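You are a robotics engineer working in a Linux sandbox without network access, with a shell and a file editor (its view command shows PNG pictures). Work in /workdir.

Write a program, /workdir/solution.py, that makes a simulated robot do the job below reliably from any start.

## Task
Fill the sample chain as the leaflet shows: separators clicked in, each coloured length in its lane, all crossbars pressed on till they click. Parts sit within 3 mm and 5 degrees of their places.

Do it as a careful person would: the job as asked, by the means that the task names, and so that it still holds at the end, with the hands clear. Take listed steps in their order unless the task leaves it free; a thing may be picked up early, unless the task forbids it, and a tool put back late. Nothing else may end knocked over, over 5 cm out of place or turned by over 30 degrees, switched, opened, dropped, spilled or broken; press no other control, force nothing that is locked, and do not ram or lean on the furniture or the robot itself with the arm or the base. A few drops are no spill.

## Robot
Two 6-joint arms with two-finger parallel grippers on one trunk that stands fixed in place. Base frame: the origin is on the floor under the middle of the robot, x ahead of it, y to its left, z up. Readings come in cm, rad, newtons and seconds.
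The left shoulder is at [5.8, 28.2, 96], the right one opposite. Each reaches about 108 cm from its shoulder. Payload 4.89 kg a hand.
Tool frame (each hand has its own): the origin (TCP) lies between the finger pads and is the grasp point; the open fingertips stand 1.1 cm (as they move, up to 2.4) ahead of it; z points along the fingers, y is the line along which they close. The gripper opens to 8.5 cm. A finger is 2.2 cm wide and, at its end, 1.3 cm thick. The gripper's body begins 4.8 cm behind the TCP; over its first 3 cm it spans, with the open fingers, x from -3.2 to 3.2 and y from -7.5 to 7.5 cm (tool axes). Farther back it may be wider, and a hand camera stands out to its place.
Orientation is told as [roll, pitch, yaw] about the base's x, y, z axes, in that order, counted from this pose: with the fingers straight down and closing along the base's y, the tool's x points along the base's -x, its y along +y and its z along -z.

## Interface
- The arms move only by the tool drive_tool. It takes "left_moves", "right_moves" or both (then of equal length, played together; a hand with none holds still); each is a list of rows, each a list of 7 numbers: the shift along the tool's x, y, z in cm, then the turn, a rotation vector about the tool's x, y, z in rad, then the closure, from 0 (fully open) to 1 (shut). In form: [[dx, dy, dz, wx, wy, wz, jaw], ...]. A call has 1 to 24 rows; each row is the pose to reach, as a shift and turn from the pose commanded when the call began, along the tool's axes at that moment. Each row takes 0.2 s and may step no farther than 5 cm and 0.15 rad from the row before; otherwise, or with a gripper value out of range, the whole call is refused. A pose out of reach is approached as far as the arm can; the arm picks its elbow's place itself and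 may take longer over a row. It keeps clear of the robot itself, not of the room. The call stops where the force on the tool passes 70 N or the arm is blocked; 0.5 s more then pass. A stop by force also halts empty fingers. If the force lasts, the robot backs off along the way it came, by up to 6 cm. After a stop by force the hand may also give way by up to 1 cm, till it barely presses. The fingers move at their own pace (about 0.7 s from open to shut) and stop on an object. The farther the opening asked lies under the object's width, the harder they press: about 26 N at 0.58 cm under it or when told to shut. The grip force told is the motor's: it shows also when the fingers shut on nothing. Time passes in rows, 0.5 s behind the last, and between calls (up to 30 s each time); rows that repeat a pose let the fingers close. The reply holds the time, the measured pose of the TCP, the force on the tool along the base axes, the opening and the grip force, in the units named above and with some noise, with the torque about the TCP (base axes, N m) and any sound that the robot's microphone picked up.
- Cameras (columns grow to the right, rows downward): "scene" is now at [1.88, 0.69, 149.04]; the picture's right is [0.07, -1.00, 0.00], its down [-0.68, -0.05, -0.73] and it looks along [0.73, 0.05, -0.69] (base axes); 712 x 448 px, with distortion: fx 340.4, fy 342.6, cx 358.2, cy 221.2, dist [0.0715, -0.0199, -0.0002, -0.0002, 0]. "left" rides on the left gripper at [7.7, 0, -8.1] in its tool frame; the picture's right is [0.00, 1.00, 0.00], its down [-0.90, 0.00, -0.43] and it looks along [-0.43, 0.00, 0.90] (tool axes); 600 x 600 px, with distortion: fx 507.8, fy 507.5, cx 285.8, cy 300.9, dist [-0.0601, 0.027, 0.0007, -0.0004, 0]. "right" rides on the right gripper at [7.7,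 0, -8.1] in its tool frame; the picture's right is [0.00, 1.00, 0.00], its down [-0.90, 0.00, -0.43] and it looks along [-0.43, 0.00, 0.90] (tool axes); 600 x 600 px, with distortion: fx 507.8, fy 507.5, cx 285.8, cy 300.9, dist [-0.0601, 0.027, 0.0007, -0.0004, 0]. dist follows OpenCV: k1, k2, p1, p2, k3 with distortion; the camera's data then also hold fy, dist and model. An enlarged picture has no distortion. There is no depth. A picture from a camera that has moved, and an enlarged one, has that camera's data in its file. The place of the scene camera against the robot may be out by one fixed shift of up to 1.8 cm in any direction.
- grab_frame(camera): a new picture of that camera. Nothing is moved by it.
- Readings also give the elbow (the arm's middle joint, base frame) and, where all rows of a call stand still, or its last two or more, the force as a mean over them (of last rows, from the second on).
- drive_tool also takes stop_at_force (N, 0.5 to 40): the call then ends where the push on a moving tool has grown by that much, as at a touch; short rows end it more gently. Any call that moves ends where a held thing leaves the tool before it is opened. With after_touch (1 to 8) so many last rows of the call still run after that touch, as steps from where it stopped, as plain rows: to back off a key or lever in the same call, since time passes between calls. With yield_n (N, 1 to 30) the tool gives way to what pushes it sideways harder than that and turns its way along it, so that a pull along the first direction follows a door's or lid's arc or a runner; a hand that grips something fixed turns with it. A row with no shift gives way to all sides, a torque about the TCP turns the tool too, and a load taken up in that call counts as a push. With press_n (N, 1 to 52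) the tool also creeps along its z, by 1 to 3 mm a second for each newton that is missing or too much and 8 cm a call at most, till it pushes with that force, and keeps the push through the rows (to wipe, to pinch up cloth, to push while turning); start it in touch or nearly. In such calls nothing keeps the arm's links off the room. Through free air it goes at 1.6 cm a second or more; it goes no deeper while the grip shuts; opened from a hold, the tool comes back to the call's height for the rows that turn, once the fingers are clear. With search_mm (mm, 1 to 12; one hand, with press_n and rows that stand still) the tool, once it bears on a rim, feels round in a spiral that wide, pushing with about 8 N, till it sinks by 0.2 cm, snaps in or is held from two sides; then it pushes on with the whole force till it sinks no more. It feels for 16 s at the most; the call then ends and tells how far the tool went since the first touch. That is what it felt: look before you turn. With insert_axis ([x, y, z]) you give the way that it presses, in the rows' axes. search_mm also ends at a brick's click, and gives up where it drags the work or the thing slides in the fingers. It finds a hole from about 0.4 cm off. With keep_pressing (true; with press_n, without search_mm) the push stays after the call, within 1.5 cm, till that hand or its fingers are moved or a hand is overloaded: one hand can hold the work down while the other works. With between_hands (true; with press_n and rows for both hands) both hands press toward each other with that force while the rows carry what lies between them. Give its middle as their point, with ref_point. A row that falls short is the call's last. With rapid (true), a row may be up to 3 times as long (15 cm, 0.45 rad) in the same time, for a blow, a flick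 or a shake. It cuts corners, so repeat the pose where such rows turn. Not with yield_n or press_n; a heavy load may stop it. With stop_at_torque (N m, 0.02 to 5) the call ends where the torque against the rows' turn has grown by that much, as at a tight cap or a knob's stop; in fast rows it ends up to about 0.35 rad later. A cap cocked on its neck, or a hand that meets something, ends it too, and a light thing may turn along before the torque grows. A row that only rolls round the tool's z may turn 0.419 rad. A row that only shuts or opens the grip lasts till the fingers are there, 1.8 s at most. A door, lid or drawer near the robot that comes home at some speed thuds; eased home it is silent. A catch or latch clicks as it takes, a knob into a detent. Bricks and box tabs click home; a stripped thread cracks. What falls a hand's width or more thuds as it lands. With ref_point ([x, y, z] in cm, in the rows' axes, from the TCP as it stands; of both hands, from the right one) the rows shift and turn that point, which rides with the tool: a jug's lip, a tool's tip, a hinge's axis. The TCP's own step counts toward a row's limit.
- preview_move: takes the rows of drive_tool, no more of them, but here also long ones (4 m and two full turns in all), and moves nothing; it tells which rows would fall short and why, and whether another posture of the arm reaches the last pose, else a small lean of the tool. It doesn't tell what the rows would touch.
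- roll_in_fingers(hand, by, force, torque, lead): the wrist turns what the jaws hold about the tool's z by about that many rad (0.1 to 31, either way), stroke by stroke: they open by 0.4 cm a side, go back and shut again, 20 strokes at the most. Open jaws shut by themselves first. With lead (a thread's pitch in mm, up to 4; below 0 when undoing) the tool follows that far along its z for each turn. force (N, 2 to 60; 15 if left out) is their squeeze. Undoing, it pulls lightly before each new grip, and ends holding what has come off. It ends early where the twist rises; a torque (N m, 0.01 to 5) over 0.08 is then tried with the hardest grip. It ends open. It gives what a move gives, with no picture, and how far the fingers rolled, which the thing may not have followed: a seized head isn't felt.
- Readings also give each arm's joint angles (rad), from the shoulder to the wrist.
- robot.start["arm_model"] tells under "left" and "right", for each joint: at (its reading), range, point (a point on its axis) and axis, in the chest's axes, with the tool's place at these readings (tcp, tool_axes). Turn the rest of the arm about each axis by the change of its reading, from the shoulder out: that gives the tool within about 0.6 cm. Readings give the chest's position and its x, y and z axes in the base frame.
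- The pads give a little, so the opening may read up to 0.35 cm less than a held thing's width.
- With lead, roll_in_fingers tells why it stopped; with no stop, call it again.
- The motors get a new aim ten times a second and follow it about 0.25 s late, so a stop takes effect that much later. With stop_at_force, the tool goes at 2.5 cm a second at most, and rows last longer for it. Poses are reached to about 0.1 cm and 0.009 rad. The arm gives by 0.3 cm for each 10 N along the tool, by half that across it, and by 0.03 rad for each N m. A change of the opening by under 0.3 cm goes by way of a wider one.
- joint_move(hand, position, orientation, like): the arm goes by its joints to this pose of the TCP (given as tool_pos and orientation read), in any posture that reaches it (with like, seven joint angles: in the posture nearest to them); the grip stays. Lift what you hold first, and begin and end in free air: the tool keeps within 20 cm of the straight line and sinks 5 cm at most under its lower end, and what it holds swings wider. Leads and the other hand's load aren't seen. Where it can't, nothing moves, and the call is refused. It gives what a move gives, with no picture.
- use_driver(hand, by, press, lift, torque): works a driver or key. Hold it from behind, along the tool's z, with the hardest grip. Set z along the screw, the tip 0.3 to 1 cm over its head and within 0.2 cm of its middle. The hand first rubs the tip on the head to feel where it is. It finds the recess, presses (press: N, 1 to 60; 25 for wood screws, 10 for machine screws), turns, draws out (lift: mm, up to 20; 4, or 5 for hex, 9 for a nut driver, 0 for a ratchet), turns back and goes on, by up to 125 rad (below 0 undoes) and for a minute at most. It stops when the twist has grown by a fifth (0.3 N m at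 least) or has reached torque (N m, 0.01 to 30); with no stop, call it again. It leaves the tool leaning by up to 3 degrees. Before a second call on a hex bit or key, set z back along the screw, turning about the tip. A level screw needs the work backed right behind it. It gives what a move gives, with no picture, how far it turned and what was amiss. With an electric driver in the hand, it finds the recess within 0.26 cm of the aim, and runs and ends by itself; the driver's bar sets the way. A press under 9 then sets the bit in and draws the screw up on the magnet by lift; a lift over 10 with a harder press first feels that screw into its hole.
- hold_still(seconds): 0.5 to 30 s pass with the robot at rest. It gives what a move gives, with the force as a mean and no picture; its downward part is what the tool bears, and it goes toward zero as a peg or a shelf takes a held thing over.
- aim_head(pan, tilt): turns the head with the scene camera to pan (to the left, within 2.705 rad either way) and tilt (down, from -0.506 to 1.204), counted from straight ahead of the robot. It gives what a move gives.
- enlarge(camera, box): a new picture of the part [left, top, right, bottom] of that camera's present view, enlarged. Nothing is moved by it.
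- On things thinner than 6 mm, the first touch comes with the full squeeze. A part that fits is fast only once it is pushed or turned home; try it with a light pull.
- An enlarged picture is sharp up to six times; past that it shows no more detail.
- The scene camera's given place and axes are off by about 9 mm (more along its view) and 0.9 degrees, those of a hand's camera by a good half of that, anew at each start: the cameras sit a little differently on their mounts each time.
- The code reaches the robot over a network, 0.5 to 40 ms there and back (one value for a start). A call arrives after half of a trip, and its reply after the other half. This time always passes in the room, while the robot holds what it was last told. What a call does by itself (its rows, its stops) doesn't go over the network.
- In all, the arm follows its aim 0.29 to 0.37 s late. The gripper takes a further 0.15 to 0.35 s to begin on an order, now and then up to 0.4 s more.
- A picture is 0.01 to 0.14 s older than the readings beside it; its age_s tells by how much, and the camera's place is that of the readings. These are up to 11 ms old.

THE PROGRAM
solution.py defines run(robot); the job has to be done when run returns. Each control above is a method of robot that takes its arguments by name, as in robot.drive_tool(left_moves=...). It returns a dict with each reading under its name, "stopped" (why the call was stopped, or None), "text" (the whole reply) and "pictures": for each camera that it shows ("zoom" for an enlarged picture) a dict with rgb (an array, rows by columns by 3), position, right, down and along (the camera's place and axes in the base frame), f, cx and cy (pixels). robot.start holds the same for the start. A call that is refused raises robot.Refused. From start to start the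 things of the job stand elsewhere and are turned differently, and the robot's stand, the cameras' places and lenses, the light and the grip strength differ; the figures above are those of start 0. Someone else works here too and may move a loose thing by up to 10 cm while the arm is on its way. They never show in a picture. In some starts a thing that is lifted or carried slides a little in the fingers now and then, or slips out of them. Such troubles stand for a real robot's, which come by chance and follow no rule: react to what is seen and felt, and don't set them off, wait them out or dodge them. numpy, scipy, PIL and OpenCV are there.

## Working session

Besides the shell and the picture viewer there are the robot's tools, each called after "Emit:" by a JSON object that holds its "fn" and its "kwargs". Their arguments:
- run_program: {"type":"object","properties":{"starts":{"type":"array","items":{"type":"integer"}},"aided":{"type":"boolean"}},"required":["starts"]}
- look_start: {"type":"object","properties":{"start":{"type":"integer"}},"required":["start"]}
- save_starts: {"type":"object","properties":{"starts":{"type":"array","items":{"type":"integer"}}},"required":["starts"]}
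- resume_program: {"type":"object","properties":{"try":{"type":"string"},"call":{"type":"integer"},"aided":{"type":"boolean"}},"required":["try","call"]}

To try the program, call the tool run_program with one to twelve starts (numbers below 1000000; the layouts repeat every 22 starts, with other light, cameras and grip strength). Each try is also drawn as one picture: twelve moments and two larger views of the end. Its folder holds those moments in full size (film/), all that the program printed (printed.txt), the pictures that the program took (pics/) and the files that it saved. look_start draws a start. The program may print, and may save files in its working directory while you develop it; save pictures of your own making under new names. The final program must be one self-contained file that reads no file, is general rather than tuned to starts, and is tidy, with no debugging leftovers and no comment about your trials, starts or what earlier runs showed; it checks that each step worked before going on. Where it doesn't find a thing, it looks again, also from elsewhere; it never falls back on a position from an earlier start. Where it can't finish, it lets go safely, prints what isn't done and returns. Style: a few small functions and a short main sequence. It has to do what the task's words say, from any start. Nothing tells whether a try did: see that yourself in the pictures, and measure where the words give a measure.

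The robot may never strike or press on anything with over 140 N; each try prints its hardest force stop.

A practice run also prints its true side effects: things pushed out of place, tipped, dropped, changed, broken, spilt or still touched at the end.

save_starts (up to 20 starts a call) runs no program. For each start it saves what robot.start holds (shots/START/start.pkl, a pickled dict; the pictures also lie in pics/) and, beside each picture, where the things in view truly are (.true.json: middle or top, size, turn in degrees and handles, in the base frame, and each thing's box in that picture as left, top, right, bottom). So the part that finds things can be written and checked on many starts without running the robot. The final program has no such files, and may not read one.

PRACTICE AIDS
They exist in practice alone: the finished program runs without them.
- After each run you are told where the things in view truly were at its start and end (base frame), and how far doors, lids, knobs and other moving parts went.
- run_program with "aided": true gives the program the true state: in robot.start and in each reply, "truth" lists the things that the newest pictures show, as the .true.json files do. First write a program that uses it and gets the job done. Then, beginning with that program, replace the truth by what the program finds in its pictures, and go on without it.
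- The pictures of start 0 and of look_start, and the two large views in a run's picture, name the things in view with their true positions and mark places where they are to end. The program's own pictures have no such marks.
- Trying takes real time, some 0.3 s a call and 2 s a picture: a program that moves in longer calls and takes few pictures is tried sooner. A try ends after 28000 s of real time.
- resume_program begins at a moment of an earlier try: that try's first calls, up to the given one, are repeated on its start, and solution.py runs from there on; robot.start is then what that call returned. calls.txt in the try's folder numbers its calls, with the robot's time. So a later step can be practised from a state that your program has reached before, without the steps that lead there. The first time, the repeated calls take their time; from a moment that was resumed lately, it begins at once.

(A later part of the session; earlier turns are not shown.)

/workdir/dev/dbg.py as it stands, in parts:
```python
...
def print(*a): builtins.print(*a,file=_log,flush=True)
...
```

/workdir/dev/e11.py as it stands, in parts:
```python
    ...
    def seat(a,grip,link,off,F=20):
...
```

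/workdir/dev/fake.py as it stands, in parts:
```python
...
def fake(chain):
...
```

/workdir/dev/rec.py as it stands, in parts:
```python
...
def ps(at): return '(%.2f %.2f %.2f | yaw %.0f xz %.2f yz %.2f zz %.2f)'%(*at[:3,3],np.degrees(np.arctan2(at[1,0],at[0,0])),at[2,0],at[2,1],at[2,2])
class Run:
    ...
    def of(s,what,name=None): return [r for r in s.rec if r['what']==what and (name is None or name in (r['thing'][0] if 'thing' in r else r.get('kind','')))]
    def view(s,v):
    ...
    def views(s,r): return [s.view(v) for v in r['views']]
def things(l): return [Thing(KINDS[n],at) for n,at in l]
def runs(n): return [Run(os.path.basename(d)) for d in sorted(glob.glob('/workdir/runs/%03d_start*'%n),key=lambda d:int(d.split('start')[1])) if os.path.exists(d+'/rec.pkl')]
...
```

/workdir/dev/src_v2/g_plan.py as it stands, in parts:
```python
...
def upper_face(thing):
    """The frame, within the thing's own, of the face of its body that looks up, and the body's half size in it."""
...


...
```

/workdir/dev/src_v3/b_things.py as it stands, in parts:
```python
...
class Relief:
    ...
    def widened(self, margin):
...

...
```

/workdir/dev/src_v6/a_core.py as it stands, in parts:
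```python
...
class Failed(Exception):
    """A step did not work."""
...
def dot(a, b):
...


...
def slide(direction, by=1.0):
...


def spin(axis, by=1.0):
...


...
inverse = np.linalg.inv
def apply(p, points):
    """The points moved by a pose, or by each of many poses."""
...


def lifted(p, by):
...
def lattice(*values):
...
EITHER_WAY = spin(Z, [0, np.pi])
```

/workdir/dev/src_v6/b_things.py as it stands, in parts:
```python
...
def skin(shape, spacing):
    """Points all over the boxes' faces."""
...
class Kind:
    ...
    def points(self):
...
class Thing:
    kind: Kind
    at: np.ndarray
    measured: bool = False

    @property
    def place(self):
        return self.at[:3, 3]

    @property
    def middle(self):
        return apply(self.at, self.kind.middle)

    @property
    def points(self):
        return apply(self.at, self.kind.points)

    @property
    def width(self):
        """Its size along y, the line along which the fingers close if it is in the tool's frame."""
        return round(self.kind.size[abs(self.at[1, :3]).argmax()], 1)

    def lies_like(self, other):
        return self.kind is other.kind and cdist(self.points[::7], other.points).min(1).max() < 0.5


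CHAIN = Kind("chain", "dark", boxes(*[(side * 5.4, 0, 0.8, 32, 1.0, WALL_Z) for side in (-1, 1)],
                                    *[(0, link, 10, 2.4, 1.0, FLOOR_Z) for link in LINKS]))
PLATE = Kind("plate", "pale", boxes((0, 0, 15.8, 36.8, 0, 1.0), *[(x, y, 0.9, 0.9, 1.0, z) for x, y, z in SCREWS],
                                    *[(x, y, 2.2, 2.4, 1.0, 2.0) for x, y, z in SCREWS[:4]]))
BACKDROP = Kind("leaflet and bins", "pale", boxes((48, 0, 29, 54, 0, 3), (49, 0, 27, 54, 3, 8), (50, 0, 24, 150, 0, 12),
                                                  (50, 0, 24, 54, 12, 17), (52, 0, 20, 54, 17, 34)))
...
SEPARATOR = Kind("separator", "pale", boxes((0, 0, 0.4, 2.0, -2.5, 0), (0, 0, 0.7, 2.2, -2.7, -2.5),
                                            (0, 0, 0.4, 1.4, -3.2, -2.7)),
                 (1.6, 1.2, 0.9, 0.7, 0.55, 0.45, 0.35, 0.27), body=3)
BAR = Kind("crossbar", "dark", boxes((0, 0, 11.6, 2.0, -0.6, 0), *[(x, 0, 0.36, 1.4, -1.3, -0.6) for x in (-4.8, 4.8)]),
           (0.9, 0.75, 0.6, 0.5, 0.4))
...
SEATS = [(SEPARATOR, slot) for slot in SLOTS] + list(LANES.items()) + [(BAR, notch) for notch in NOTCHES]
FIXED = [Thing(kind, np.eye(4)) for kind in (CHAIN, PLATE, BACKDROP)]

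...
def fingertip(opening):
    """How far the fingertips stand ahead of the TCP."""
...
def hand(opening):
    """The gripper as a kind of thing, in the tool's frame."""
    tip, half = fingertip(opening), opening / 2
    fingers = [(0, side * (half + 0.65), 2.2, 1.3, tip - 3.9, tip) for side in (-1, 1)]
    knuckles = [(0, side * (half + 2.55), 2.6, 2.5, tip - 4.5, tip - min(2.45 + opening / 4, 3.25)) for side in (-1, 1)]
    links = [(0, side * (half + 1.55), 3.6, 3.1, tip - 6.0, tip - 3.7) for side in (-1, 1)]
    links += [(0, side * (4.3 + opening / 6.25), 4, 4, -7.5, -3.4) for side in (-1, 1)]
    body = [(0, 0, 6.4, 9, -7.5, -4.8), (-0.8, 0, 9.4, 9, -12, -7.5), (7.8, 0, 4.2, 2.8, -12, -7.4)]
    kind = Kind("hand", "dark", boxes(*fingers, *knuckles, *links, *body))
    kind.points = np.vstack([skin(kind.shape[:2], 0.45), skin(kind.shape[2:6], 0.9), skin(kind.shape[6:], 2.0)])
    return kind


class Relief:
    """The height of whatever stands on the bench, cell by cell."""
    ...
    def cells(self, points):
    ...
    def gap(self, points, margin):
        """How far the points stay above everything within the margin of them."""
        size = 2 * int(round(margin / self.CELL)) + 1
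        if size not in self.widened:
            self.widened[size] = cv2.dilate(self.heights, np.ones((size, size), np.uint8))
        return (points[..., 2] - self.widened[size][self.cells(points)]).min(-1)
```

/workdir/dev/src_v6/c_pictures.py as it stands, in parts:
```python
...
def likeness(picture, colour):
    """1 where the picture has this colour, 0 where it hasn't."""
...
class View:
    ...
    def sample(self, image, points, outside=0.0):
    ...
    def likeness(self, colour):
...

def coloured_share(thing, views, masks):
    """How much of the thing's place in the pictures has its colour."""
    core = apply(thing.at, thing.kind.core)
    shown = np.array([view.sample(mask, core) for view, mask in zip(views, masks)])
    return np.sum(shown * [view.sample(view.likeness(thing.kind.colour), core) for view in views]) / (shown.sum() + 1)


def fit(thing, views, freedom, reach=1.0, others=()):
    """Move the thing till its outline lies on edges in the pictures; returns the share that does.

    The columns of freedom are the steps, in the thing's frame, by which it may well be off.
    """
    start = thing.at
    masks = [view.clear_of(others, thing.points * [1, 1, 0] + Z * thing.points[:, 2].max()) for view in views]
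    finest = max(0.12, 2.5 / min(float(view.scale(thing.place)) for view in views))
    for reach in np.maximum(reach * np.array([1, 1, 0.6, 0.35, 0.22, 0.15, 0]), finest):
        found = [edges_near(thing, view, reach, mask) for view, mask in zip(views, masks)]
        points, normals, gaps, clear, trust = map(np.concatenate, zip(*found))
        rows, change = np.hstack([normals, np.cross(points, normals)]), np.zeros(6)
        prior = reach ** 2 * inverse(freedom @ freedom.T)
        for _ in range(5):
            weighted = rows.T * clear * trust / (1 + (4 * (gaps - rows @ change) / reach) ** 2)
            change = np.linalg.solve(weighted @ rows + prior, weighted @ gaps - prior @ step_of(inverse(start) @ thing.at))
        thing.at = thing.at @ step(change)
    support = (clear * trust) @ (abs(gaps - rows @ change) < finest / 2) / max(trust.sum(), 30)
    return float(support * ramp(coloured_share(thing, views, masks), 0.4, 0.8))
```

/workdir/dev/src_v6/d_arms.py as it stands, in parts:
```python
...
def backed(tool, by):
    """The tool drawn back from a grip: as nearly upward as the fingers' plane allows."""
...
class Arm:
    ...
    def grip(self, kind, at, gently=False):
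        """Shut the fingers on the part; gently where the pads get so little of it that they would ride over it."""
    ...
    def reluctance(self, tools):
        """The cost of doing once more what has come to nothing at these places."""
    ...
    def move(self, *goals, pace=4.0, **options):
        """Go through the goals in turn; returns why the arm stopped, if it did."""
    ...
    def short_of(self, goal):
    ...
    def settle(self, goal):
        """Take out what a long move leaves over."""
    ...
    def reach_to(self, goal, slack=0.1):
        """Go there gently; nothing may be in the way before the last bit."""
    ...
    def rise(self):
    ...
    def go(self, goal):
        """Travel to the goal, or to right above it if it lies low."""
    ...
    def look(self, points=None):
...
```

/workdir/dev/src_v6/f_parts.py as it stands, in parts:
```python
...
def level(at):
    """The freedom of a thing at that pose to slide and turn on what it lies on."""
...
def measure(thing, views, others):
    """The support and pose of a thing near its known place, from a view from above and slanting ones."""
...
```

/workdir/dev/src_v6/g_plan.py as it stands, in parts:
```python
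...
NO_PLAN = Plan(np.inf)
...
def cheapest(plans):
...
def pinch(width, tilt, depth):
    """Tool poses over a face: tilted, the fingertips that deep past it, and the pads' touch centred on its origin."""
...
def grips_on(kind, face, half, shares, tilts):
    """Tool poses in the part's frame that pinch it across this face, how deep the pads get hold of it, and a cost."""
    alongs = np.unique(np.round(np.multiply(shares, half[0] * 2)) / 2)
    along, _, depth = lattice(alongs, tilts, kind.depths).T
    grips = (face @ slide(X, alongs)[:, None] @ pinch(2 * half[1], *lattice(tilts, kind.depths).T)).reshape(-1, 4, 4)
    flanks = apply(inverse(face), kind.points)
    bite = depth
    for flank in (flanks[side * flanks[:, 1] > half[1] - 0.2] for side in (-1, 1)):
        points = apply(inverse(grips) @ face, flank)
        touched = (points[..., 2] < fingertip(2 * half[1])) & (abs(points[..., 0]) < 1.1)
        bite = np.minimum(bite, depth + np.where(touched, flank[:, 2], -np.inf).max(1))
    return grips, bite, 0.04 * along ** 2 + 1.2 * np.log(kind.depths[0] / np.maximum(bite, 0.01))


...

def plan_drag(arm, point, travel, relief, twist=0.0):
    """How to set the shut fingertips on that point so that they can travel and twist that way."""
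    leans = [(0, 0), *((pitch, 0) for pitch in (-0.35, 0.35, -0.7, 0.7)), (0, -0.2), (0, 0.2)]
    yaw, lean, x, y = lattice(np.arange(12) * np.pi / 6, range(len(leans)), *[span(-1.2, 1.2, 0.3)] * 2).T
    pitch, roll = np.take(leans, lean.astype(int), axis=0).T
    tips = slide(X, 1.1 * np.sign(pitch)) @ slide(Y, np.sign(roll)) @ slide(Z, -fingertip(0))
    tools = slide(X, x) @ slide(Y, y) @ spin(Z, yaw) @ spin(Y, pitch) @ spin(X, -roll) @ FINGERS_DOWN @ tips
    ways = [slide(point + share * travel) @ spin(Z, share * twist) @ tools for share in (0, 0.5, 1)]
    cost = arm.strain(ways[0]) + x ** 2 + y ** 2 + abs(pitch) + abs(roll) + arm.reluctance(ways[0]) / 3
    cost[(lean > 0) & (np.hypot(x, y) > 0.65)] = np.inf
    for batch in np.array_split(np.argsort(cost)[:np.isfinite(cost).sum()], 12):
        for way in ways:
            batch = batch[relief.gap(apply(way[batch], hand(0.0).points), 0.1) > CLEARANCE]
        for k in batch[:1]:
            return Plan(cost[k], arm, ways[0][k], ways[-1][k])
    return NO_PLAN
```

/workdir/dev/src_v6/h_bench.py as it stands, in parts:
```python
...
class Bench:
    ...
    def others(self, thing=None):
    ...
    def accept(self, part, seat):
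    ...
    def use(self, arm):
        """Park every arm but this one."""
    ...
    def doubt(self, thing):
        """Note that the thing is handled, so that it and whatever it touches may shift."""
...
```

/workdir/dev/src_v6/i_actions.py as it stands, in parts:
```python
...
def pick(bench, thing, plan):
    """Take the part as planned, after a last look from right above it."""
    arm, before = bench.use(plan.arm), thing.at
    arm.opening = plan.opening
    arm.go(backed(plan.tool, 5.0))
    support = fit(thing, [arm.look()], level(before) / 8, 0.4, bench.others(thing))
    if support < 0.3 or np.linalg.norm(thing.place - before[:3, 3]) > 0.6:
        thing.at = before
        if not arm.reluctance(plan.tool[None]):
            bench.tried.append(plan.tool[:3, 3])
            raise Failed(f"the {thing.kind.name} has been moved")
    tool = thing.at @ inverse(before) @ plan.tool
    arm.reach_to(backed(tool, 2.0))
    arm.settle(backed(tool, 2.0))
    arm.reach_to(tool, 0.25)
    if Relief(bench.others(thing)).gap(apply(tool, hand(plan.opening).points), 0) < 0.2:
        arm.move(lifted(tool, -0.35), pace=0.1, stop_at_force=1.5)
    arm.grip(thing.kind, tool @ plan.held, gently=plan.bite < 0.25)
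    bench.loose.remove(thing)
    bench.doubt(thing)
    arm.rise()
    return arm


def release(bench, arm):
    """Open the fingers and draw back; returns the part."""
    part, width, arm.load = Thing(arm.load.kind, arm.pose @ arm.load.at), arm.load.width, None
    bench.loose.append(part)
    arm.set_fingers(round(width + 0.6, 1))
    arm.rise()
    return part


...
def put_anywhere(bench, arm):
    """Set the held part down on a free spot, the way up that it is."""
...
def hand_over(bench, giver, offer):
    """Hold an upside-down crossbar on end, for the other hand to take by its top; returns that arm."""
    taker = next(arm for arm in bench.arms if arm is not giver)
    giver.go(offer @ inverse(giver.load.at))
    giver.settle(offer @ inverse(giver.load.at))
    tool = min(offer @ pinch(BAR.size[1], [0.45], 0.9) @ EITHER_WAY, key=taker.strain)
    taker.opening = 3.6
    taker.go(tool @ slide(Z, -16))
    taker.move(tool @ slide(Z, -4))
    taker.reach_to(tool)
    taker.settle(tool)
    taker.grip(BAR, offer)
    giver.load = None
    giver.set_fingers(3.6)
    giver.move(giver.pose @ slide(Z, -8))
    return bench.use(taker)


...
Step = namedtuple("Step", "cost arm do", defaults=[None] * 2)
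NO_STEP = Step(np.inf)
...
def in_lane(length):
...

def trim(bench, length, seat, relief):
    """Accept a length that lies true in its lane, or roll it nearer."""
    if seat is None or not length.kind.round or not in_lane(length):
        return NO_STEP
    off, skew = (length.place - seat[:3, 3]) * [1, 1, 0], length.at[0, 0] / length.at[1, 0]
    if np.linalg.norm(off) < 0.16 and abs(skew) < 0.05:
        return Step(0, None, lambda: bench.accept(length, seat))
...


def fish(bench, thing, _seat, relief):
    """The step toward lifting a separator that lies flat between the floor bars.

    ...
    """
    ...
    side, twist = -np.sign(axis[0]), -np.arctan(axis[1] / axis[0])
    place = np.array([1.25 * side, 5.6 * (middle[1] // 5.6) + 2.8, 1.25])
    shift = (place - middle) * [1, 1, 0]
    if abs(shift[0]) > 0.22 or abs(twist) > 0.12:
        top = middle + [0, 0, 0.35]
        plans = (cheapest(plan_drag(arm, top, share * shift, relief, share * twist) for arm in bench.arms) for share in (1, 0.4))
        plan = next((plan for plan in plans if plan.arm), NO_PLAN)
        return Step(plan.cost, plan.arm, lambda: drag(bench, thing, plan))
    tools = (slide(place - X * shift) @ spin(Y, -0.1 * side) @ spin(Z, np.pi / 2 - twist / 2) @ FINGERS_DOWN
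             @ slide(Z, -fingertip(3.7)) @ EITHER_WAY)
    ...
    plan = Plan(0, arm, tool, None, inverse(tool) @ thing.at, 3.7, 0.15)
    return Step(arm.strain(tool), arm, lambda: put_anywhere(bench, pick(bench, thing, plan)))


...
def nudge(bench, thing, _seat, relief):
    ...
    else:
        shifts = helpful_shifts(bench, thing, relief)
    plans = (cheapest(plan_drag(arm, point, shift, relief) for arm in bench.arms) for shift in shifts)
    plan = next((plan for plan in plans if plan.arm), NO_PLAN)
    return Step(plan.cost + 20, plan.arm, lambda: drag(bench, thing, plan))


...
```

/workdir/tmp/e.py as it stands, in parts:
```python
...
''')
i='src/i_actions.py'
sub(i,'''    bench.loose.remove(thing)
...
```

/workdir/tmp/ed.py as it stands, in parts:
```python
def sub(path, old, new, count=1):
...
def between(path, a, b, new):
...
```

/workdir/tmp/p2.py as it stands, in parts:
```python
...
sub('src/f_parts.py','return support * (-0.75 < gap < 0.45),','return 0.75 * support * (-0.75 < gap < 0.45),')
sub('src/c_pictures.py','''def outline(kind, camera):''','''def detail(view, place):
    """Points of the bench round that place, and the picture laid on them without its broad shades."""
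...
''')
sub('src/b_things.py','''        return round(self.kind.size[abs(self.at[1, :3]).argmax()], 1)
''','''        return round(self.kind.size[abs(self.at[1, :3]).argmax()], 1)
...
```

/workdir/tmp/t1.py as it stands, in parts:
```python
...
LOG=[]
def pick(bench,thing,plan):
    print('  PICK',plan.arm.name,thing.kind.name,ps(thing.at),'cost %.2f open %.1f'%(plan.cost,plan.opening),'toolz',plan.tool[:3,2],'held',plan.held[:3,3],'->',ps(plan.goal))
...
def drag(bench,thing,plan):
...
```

View /workdir/tmp/v.png

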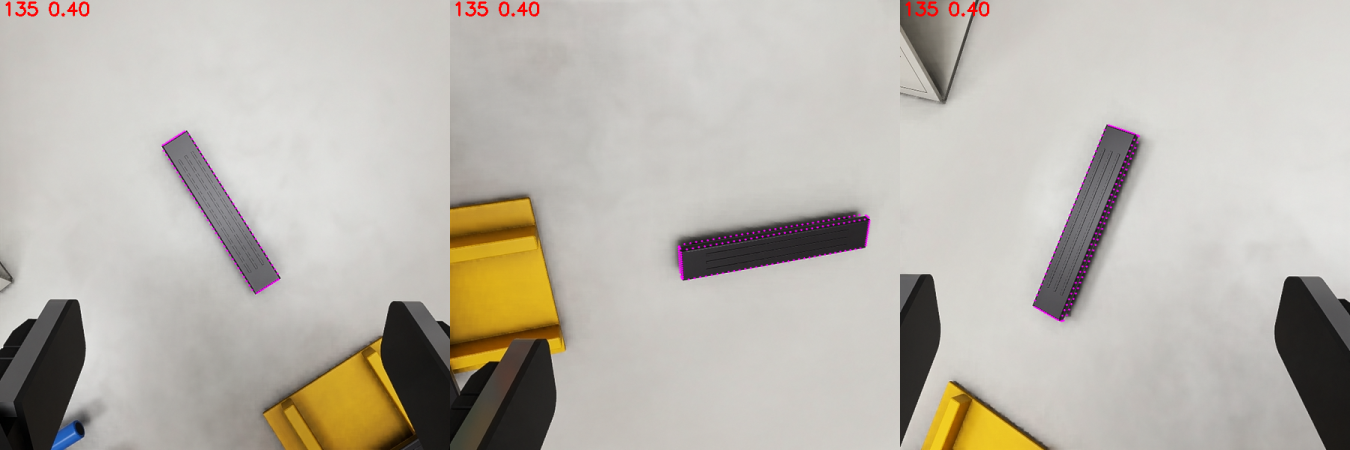

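```bash
cd /workdir && cat tmp/ed.py && cat > tmp/p1.py <<'E'
exec(open('/workdir/tmp/ed.py').read())
# backdrop: only for queries with a margin
sub('b_things','''FIXED = [Thing(kind, np.eye(4)) for kind in (CHAIN, PLATE, BACKDROP)]''','''FIXED = [Thing(kind, np.eye(4)) for kind in (CHAIN, PLATE)]''')
sub('b_things','''        """How far the points stay above everything within the margin of them."""
        size = 2 * int(round(margin / self.CELL)) + 1
        if size not in self.widened:
            self.widened[size] = cv2.dilate(self.heights, np.ones((size, size), np.uint8))
        return (points[..., 2] - self.widened[size][self.cells(points)]).min(-1)
''','''        """How far the points stay above everything within the margin of them; with a margin, the backdrop counts too."""
        size = 2 * int(round(margin / self.CELL)) + 1
        if size not in self.widened:
            heights = np.maximum(self.heights, KEEP_OUT.heights) if margin else self.heights
            self.widened[size] = cv2.dilate(heights, np.ones((size, size), np.uint8))
        return (points[..., 2] - self.widened[size][self.cells(points)]).min(-1)


KEEP_OUT = Relief([Thing(BACKDROP, np.eye(4))])
''')
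sub('b_things','''skin(kind.shape[6:], 2.0)])''','''skin(kind.shape[6:] + [[-0.4], [0.4]], 1.2)])''')
sub('b_things','''    measured: bool = False
''','''    measured: bool = False
    dragged: int = 0
''')
sub('c_pictures','''    """How much of the thing's place in the pictures has its colour."""
    core = apply(thing.at, thing.kind.core)
    shown = np.array([view.sample(mask, core) for view, mask in zip(views, masks)])
    return np.sum(shown * [view.sample(view.likeness(thing.kind.colour), core) for view in views]) / (shown.sum() + 1)
''','''    """How much of the thing's place has its colour in the two best pictures; glare may spoil a third."""
    core = apply(thing.at, thing.kind.core)
    shown = np.array([view.sample(mask, core) for view, mask in zip(views, masks)])
    alike = dot(shown, [view.sample(view.likeness(thing.kind.colour), core) for view in views])
    return np.sort(alike / (shown.sum(1) + 0.5))[-2:].mean()
''')
sub('f_parts','< 0.018','< 0.0045')
E
python3 tmp/p1.py && cat > tmp/m1.py <<'E'
exec(open('/workdir/dev/rec.py').read()); cv2.setNumThreads(1)
# re-measure the recorded long things and fixtures; print what changes
n=0
for R in (runs(22)+runs(18)[:5])[int(sys.argv[1])::2]:
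    for r in R.of('measure'):
        if r['thing'][0]=='separator' or (r['n']>200 and r['result'][0]>.6) or (r['n']>640) or ('length' in r['thing'][0] and r['result'][0]>.7): continue
        O=[t for t in things(r['others']) if t.kind is not BACKDROP]
        s,at=measure(things([r['thing']])[0],R.views(r),O); s0,a0=r['result']; n+=1
        if abs(s-s0)>.08 or (s>.45 and (np.linalg.norm(at[:3,3]-a0[:3,3])>.15 or at[2,2]*a0[2,2]<0)): print(R.name,r['n'],r['thing'][0],'%.2f %s -> %.2f %s'%(s0,ps(a0),s,ps(at)),flush=True)
print(n)
E
(python3 tmp/m1.py 0 > tmp/o0 2>&1 &) ; timeout 560 python3 tmp/m1.py 1 > tmp/o1 2>&1; sleep 15; cat tmp/o0 tmp/o1; grep -h "pick fit" runs/022_*/log.txt | awk '{print $(NF-7>0?0:0)}' | sed -E 's/.*fit ([a-z]+).* sup ([0-9.]+).*/\2 \1/' | sort | head -8 | tr '\n' ' '
```

```text
def sub(path, old, new, count=1):
    path='/workdir/'+path
    s=open(path).read()
    assert old in s, (path, old)
    open(path,'w').write(s.replace(old,new,count))
def between(path, a, b, new):
    path='/workdir/'+path
    s=open(path).read(); i=s.index(a); j=s.index(b,i) if b else len(s)
    open(path,'w').write(s[:i]+new+s[j:])
python3.13: can't open file '/workdir/tmp/m1.py': [Errno 2] No such file or directory
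python3.13: can't open file '/workdir/tmp/m1.py': [Errno 2] No such file or directory
0.35 crossbar 0.53 separator 0.59 separator 0.60 crossbar 0.62 crossbar 0.65 separator 0.66 crossbar 0.66 separator Traceback (most recent call last):
  File "/workdir/tmp/p1.py", line 3, in <module>
    sub('b_things','''FIXED = [Thing(kind, np.eye(4)) for kind in (CHAIN, PLATE, BACKDROP)]''','''FIXED = [Thing(kind, np.eye(4)) for kind in (CHAIN, PLATE)]''')
    ~~~^^^^^^^^^^^^^^^^^^^^^^^^^^^^^^^^^^^^^^^^^^^^^^^^^^^^^^^^^^^^^^^^^^^^^^^^^^^^^^^^^^^^^^^^^^^^^^^^^^^^^^^^^^^^^^^^^^^^^^^^^^^^^^^^^^^^^^^^^^^^^^^^^^^^^^^^^^
  File "<string>", line 3, in sub
FileNotFoundError: [Errno 2] No such file or directory: '/workdir/b_things'
```

```bash
cd /workdir && sed -i "s|path='/workdir/'+path|path='/workdir/'+(path if '.' in path else 'src/'+path+'.py')|" tmp/ed.py && python3 tmp/p1.py && cat > tmp/m1.py <<'E'
exec(open('/workdir/dev/rec.py').read()); cv2.setNumThreads(1)
# re-measure the recorded long things and fixtures; print what changes
n=0
for R in (runs(22)+runs(18)[:5])[int(sys.argv[1])::2]:
    for r in R.of('measure'):
        if r['thing'][0]=='separator' or (r['n']>200 and r['result'][0]>.6) or (r['n']>640) or ('length' in r['thing'][0] and r['result'][0]>.7): continue
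        O=[t for t in things(r['others']) if t.kind is not BACKDROP]
        s,at=measure(things([r['thing']])[0],R.views(r),O); s0,a0=r['result']; n+=1
        if abs(s-s0)>.08 or (s>.45 and (np.linalg.norm(at[:3,3]-a0[:3,3])>.15 or at[2,2]*a0[2,2]<0)): print(R.name,r['n'],r['thing'][0],'%.2f %s -> %.2f %s'%(s0,ps(a0),s,ps(at)),flush=True)
print(n)
E
(python3 tmp/m1.py 0 > tmp/o0 2>&1 &) ; timeout 540 python3 tmp/m1.py 1 > tmp/o1 2>&1; sleep 25; cat tmp/o0 tmp/o1
```

```text
022_start51 102 crossbar 0.86 (0.94 -19.49 1.17 | yaw 162 xz 0.11 yz -0.00 zz -0.99) -> 0.86 (1.00 -19.50 1.78 | yaw 162 xz 0.11 yz 0.00 zz 0.99)
022_start51 116 crossbar 0.92 (22.24 -25.74 0.69 | yaw 119 xz -0.00 yz -0.02 zz -1.00) -> 0.92 (22.25 -25.73 1.27 | yaw 119 xz -0.00 yz 0.00 zz 1.00)
022_start51 130 crossbar 0.81 (8.40 -38.11 1.69 | yaw 87 xz 0.22 yz -0.00 zz -0.97) -> 0.82 (8.40 -38.21 2.26 | yaw 87 xz 0.20 yz 0.00 zz 0.98)
018_start3 115 crossbar 0.51 (-4.37 -19.65 0.65 | yaw 169 xz 0.05 yz 0.43 zz -0.90) -> 0.81 (-4.40 -19.85 1.41 | yaw 169 xz -0.00 yz -0.35 zz 0.94)
018_start6 102 crossbar 0.89 (25.24 -33.54 0.72 | yaw 109 xz -0.00 yz -0.03 zz -1.00) -> 0.88 (25.25 -33.54 1.27 | yaw 109 xz -0.00 yz 0.00 zz 1.00)
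018_start6 123 crossbar 0.81 (-0.55 -35.72 1.75 | yaw 84 xz 0.22 yz -0.00 zz -0.98) -> 0.82 (-0.56 -35.86 2.34 | yaw 84 xz 0.23 yz 0.00 zz 0.97)
018_start6 130 crossbar 0.79 (1.33 -12.80 2.29 | yaw 91 xz 0.00 yz -0.01 zz 1.00) -> 0.60 (1.34 -12.80 2.27 | yaw 90 xz 0.00 yz -0.00 zz 1.00)
018_start6 151 crossbar 0.83 (1.33 -12.83 2.33 | yaw 90 xz 0.01 yz 0.01 zz 1.00) -> 0.66 (1.33 -12.82 2.27 | yaw 90 xz 0.00 yz 0.00 zz 1.00)
74
022_start21 54 grey length 0.00 (32.86 5.13 0.60 | yaw 93 xz 0.04 yz 0.00 zz 1.00) -> 0.17 (36.80 11.09 5.73 | yaw 93 xz -0.04 yz 0.00 zz 1.00)
022_start21 135 crossbar 0.40 (29.20 -33.70 1.27 | yaw 175 xz -0.00 yz 0.00 zz 1.00) -> 0.80 (29.20 -33.70 1.27 | yaw 175 xz -0.00 yz 0.00 zz 1.00)
022_start21 142 crossbar 0.74 (1.68 -31.55 2.40 | yaw 68 xz -0.00 yz -0.00 zz 1.00) -> 0.83 (1.68 -31.55 2.40 | yaw 68 xz -0.00 yz -0.00 zz 1.00)
022_start21 193 crossbar 0.49 (29.19 -33.72 1.27 | yaw 175 xz 0.00 yz 0.00 zz 1.00) -> 0.88 (29.19 -33.72 1.27 | yaw 175 xz 0.00 yz 0.00 zz 1.00)
022_start46 102 crossbar 0.00 (28.71 -28.84 1.31 | yaw 20 xz -0.00 yz 0.01 zz 1.00) -> 0.90 (28.72 -28.84 1.27 | yaw 20 xz -0.00 yz -0.00 zz 1.00)
022_start46 167 crossbar 0.00 (28.71 -28.83 1.33 | yaw 20 xz -0.00 yz -0.01 zz 1.00) -> 0.86 (28.72 -28.83 1.27 | yaw 20 xz 0.00 yz -0.00 zz 1.00)
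022_start46 590 crossbar 0.00 (28.74 -28.86 1.36 | yaw 20 xz -0.01 yz 0.04 zz 1.00) -> 0.78 (28.73 -28.86 1.27 | yaw 20 xz -0.00 yz 0.00 zz 1.00)
022_start46 629 crossbar 0.00 (28.74 -28.82 1.36 | yaw 20 xz -0.01 yz 0.03 zz 1.00) -> 0.88 (28.73 -28.83 1.27 | yaw 20 xz -0.00 yz 0.00 zz 1.00)
018_start4 118 crossbar 0.13 (17.22 -9.92 1.06 | yaw 1 xz -0.01 yz -0.91 zz 0.41) -> 0.05 (26.06 -16.52 2.10 | yaw 89 xz 0.02 yz 0.91 zz 0.41)
018_start4 155 crossbar 0.83 (-9.00 -30.83 0.75 | yaw 65 xz -0.00 yz 0.03 zz -1.00) -> 0.82 (-9.01 -30.82 1.27 | yaw 65 xz -0.00 yz -0.00 zz 1.00)
95
```

```bash
cd /workdir && cat > tmp/p2.py <<'E'
exec(open('/workdir/tmp/ed.py').read())
between('c_pictures','def coloured_share','def fit(','''def coloured_share(thing, views, masks):
    """How much of the thing's place in the pictures has its colour; one picture may be left out for its glare."""
    core = apply(thing.at, thing.kind.core)
    shown = np.array([view.sample(mask, core) for view, mask in zip(views, masks)])
    alike = shown * [view.sample(view.likeness(thing.kind.colour), core) for view in views]
    return np.max((alike.sum() - np.r_[0, alike.sum(1)]) / (shown.sum() - np.r_[0, shown.sum(1)] + 1))


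''')
between('g_plan','    flanks = apply(inverse(face), kind.points)','    return grips, bite','''    flanks, bite = apply(inverse(face), skin(kind.shape, 0.2 if half[0] < 2 else 0.6)), depth
    for flank in (flanks[side * flanks[:, 1] > half[1] - 0.15] for side in (-1, 1)):
        x, _, z = np.moveaxis(apply(inverse(grips) @ face, flank), -1, 0)
        to_tip = (fingertip(2 * half[1]) - z) / np.cos(tilt)[:, None]
        to_side = (1.1 + x * np.sign(tilt)[:, None]) / (abs(np.sin(tilt))[:, None] + 1e-9)
        bite = np.minimum(bite, 0.02 + (np.minimum(to_tip, to_side) * (abs(x) < 1.1)).max(1))
''')
sub('g_plan','along, _, depth = lattice','along, tilt, depth = lattice')
E
cp src/g_plan.py tmp/g_old.py; python3 tmp/p2.py; cat > tmp/t3.py <<'E'
exec(open('/workdir/dev/fake.py').read())
new=grips_on
old={}; exec(open('/workdir/tmp/g_old.py').read(),dict(globals()),old)
for th in (Thing(SEPARATOR,spin(Y,np.pi/2)),Thing(BAR,np.eye(4))):
    face,half=upper_face(th); tilts=[-.6,0,.2,.6]; shares=[-.6,0,.6]
    g,b,c=new(th.kind,face,half,shares,tilts); _,b0,_=old['grips_on'](th.kind,face,half,shares,tilts)
    L=lattice(np.unique(np.round(np.multiply(shares, half[0] * 2)) / 2),tilts,th.kind.depths)
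    print(th.kind.name,'face x in part frame',face[:3,0])
    print(' | '.join('%.1f %.1f: %.2f>%.2f'%(l[0],l[1],x0,x) for l,x0,x in zip(L,b0,b) if abs(l[2]-(.55 if th.kind is SEPARATOR else .5))<.01))
    k=np.nonzero(L[:,1]==.6)[0][0]; print('down in tool frame',(inverse(g[k])@face)[:3,2]*-1)
t=pinch(2.0,[.45],.9)[0]; print(apply(t,[[-1.1,0,fingertip(2)],[1.1,0,fingertip(2)]]),t[:3,2])
E
python3 tmp/t3.py
```

```text
separator face x in part frame [-0.  0.  1.]
-1.0 -0.6: 0.55>0.54 | -1.0 0.0: 0.55>0.55 | -1.0 0.2: 0.55>0.42 | -1.0 0.6: 0.55>0.54 | 0.0 -0.6: 0.40>0.41 | 0.0 0.0: 0.55>0.55 | 0.0 0.2: 0.55>0.38 | 0.0 0.6: 0.40>0.36 | 1.0 -0.6: 0.40>0.39 | 1.0 0.0: 0.40>0.42 | 1.0 0.2: 0.40>0.38 | 1.0 0.6: 0.40>0.33
down in tool frame [-0.56 -0.    0.83]
crossbar face x in part frame [1. 0. 0.]
-3.5 -0.6: 0.50>0.43 | -3.5 0.0: 0.50>0.50 | -3.5 0.2: 0.50>0.48 | -3.5 0.6: 0.50>0.45 | 0.0 -0.6: 0.50>0.44 | 0.0 0.0: 0.50>0.50 | 0.0 0.2: 0.50>0.48 | 0.0 0.6: 0.50>0.44 | 3.5 -0.6: 0.50>0.45 | 3.5 0.0: 0.50>0.50 | 3.5 0.2: 0.50>0.47 | 3.5 0.6: 0.50>0.43
down in tool frame [-0.56 -0.    0.83]
[[ 0.48  0.   -0.9 ]
 [-1.5   0.    0.06]] [-0.43  0.   -0.9 ]
```

```bash
cd /workdir && cat > tmp/p3.py <<'E'
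exec(open('/workdir/tmp/ed.py').read())
sub('g_plan','skin(kind.shape, 0.2 if half[0] < 2 else 0.6)','skin(kind.shape, 0.2)')
between('i_actions','def pick(','def release(','''def lift(bench, thing, plan):
    """Grip the part as planned and raise it; returns the arm."""
    arm, tool = bench.use(plan.arm), plan.tool
    if arm.short_of(tool) > 6.0:
        arm.opening = plan.opening
        arm.go(backed(tool, 5.0))
    arm.reach_to(backed(tool, 2.0))
    arm.settle(backed(tool, 2.0))
    arm.reach_to(tool, 0.25)
    if Relief(bench.others(thing)).gap(apply(tool, hand(plan.opening).points), 0) < 0.25:
        arm.move(lifted(tool, -0.35), pace=0.1, stop_at_force=1.5)
    arm.grip(thing.kind, tool @ plan.held, gently=plan.bite < 0.25)
    bench.loose.remove(thing)
    bench.doubt(thing)
    arm.rise()
    return arm


def pick(bench, thing, plan):
    """Lift the part after a last look from right above it."""
    arm, before = bench.use(plan.arm), thing.at
    arm.opening = plan.opening
    arm.go(backed(plan.tool, 5.0))
    support = fit(thing, [arm.look()], level(before) / 8, 0.4, bench.others(thing))
    if support < 0.3 or np.linalg.norm(thing.place - before[:3, 3]) > 0.6:
        thing.at = before
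        if not arm.reluctance(plan.tool[None]):
            bench.tried.append(plan.tool[:3, 3])
            raise Failed(f"the {thing.kind.name} has been moved")
    return lift(bench, thing, plan._replace(tool=thing.at @ inverse(before) @ plan.tool))


''')
sub('i_actions','''    if arm.short_of(tool) > 6.0:
        arm.opening = plan.opening
        arm.go(backed(tool, 5.0))
''','''    if arm.opening != plan.opening:
        arm.opening = plan.opening
        arm.go(backed(tool, 5.0))
''')
sub('i_actions','''    tool = min(offer @ pinch(BAR.size[1], [0.45], 0.9) @ EITHER_WAY, key=taker.strain)
''','''    between_separators = offer @ slide(X, 1.0) @ pinch(BAR.size[1], [0.45], 0.9)
    tool = min(between_separators @ EITHER_WAY, key=taker.strain)
''')
sub('i_actions','''    bench.tried.append(plan.tool[:3, 3])
    arm.opening = 0.0
''','''    thing.dragged += 1
    arm.opening = 0.0
''')
between('i_actions','def trim(','def fish(','''def drag_step(bench, thing, relief, ways):
    """The step that drags the part in the first of these ways (point, travel, twist) for which the hand has room."""
    plans = (cheapest(plan_drag(arm, relief, *way) for arm in bench.arms) for way in ways)
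    plan = next((plan for plan in plans if plan.arm), NO_PLAN)
    return Step(plan.cost, plan.arm, lambda: drag(bench, thing, plan))


def trim(bench, length, seat, relief):
    """Accept a length that lies true in its lane, or roll it nearer."""
    if seat is None or not length.kind.round or not in_lane(length):
        return NO_STEP
    off, skew = (length.place - seat[:3, 3]) * [1, 1, 0], length.at[0, 0] / length.at[1, 0]
    if np.linalg.norm(off) < min(0.16 + 0.02 * length.dragged, 0.22) and abs(skew) < 0.05:
        return Step(0, None, lambda: bench.accept(length, seat))
    y = 8.4 * np.sign(skew * off[0])
    point = length.place + [skew * (y - off[1]), y - off[1], length.kind.size[2] / 2]
    shift = np.clip(-off - X * skew * y * (abs(skew) >= 0.05), [-0.8, -2, 0], [0.8, 2, 0])
    travels = (shift * [2 * share, 1, 0] for share in (1, 0.7, 0.45))
    return drag_step(bench, length, relief, ((point - travel / 4, travel) for travel in travels))


''')
sub('i_actions','''    place = np.array([1.25 * side,''','''    place = np.array([1.38 * side,''')
sub('i_actions','''        top = middle + [0, 0, 0.35]
        plans = (cheapest(plan_drag(arm, top, share * shift, relief, share * twist) for arm in bench.arms) for share in (1, 0.4))
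        plan = next((plan for plan in plans if plan.arm), NO_PLAN)
        return Step(plan.cost, plan.arm, lambda: drag(bench, thing, plan))
''','''        return drag_step(bench, thing, relief, ((middle + 0.35 * Z, share * shift, share * twist) for share in (1, 0.4)))
''')
sub('i_actions','put_anywhere(bench, pick(bench, thing, plan)))','put_anywhere(bench, lift(bench, thing, plan)))')
sub('i_actions','''    plans = (cheapest(plan_drag(arm, point, shift, relief) for arm in bench.arms) for shift in shifts)
    plan = next((plan for plan in plans if plan.arm), NO_PLAN)
    return Step(plan.cost + 20, plan.arm, lambda: drag(bench, thing, plan))
''','''    return drag_step(bench, thing, relief, ((point, shift) for shift in shifts))
''')
sub('g_plan','def plan_drag(arm, point, travel, relief, twist=0.0):','def plan_drag(arm, relief, point, travel, twist=0.0):')
E
python3 tmp/p3.py; grep -n "tried" src/*.py; cat tmp/t1.py
```

```text
src/d_arms.py:21:    def __init__(self, robot, name, chain, readings, tried):
src/d_arms.py:22:        self.robot, self.name, self.readings, self.tried = robot, name, readings, tried
src/d_arms.py:117:        return 3.0 * sum(np.linalg.norm(tools[:, :3, 3] - place, axis=1) < 1.0 for place in self.tried)
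src/e_chain.py:15:        tried = []
src/e_chain.py:19:            tried.append((score.max(), *shifts[score.argmax(), :2], angle))
src/e_chain.py:20:        top, *best = max(tried)
src/h_bench.py:14:        self.tried, self.at_first, self.surveyed = [], [], []
src/h_bench.py:15:        self.arms = [Arm(robot, name, ahead, readings, self.tried) for name in ("left", "right")]
src/i_actions.py:32:            bench.tried.append(plan.tool[:3, 3])
src/z_main.py:20:    bench.tried.append(place)
exec(open('/workdir/dev/fake.py').read())
import resource
def state_bench(run,k):
    st=[r for r in pickle.load(open(f'/workdir/runs/{run}/rec.pkl','rb')) if r['what']=='state'][k]
    b=fake(st['cal']['left'][0]); b.loose,b.seated=([Thing(KINDS[n],at,True) for n,at in st[k]] for k in('loose','seated'))
    for t in b.seated: t.at=min((s for k,s in SEATS if k is t.kind),key=lambda s:abs(s-t.at).sum())
    return b
LOG=[]
def pick(bench,thing,plan):
    print('  PICK',plan.arm.name,thing.kind.name,ps(thing.at),'cost %.2f open %.1f'%(plan.cost,plan.opening),'toolz',plan.tool[:3,2],'held',plan.held[:3,3],'->',ps(plan.goal))
    bench.loose.remove(thing); plan.arm.load=Thing(thing.kind,plan.held); return plan.arm
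def put_down(bench,arm,goal): bench.loose.append(Thing(arm.load.kind,goal,True))
def click_in(bench,arm,seat): bench.seated.append(Thing(arm.load.kind,seat))
def lay(bench,arm,goal): bench.loose.append(Thing(arm.load.kind,LANES[arm.load.kind].copy(),True))
def hand_over(bench,arm,offer): return arm
def drag(bench,thing,plan):
    print('  DRAG',plan.arm.name,thing.kind.name,ps(thing.at),'tool',ps(plan.tool),'by',plan.goal[:3,3]-plan.tool[:3,3]); bench.tried.append(plan.tool[:3,3])
    if thing.kind is BAR and on_edge(thing): thing.at=levelled(thing.at)@slide(Z,-.6)@spin(X,np.pi)
    thing.at=slide(plan.goal[:3,3]-plan.tool[:3,3])@thing.at; thing.at=rested(thing,Relief(bench.others(thing)))
def play(b,n=40):
    for k in range(n):
        if not b.empty_seats(): print('DONE'); return
        t=time.time()
        try: advance(b)
        except Failed as e: print('FAILED',e); return
        if time.time()-t>2: print('     %.1fs'%(time.time()-t))
if __name__=='__main__':
  for run in sys.argv[1:]:
    print('==',run); t=time.time(); play(state_bench(run,0)); print('total %.0fs rss %.0f'%(time.time()-t,resource.getrusage(0).ru_maxrss/1e3))
```

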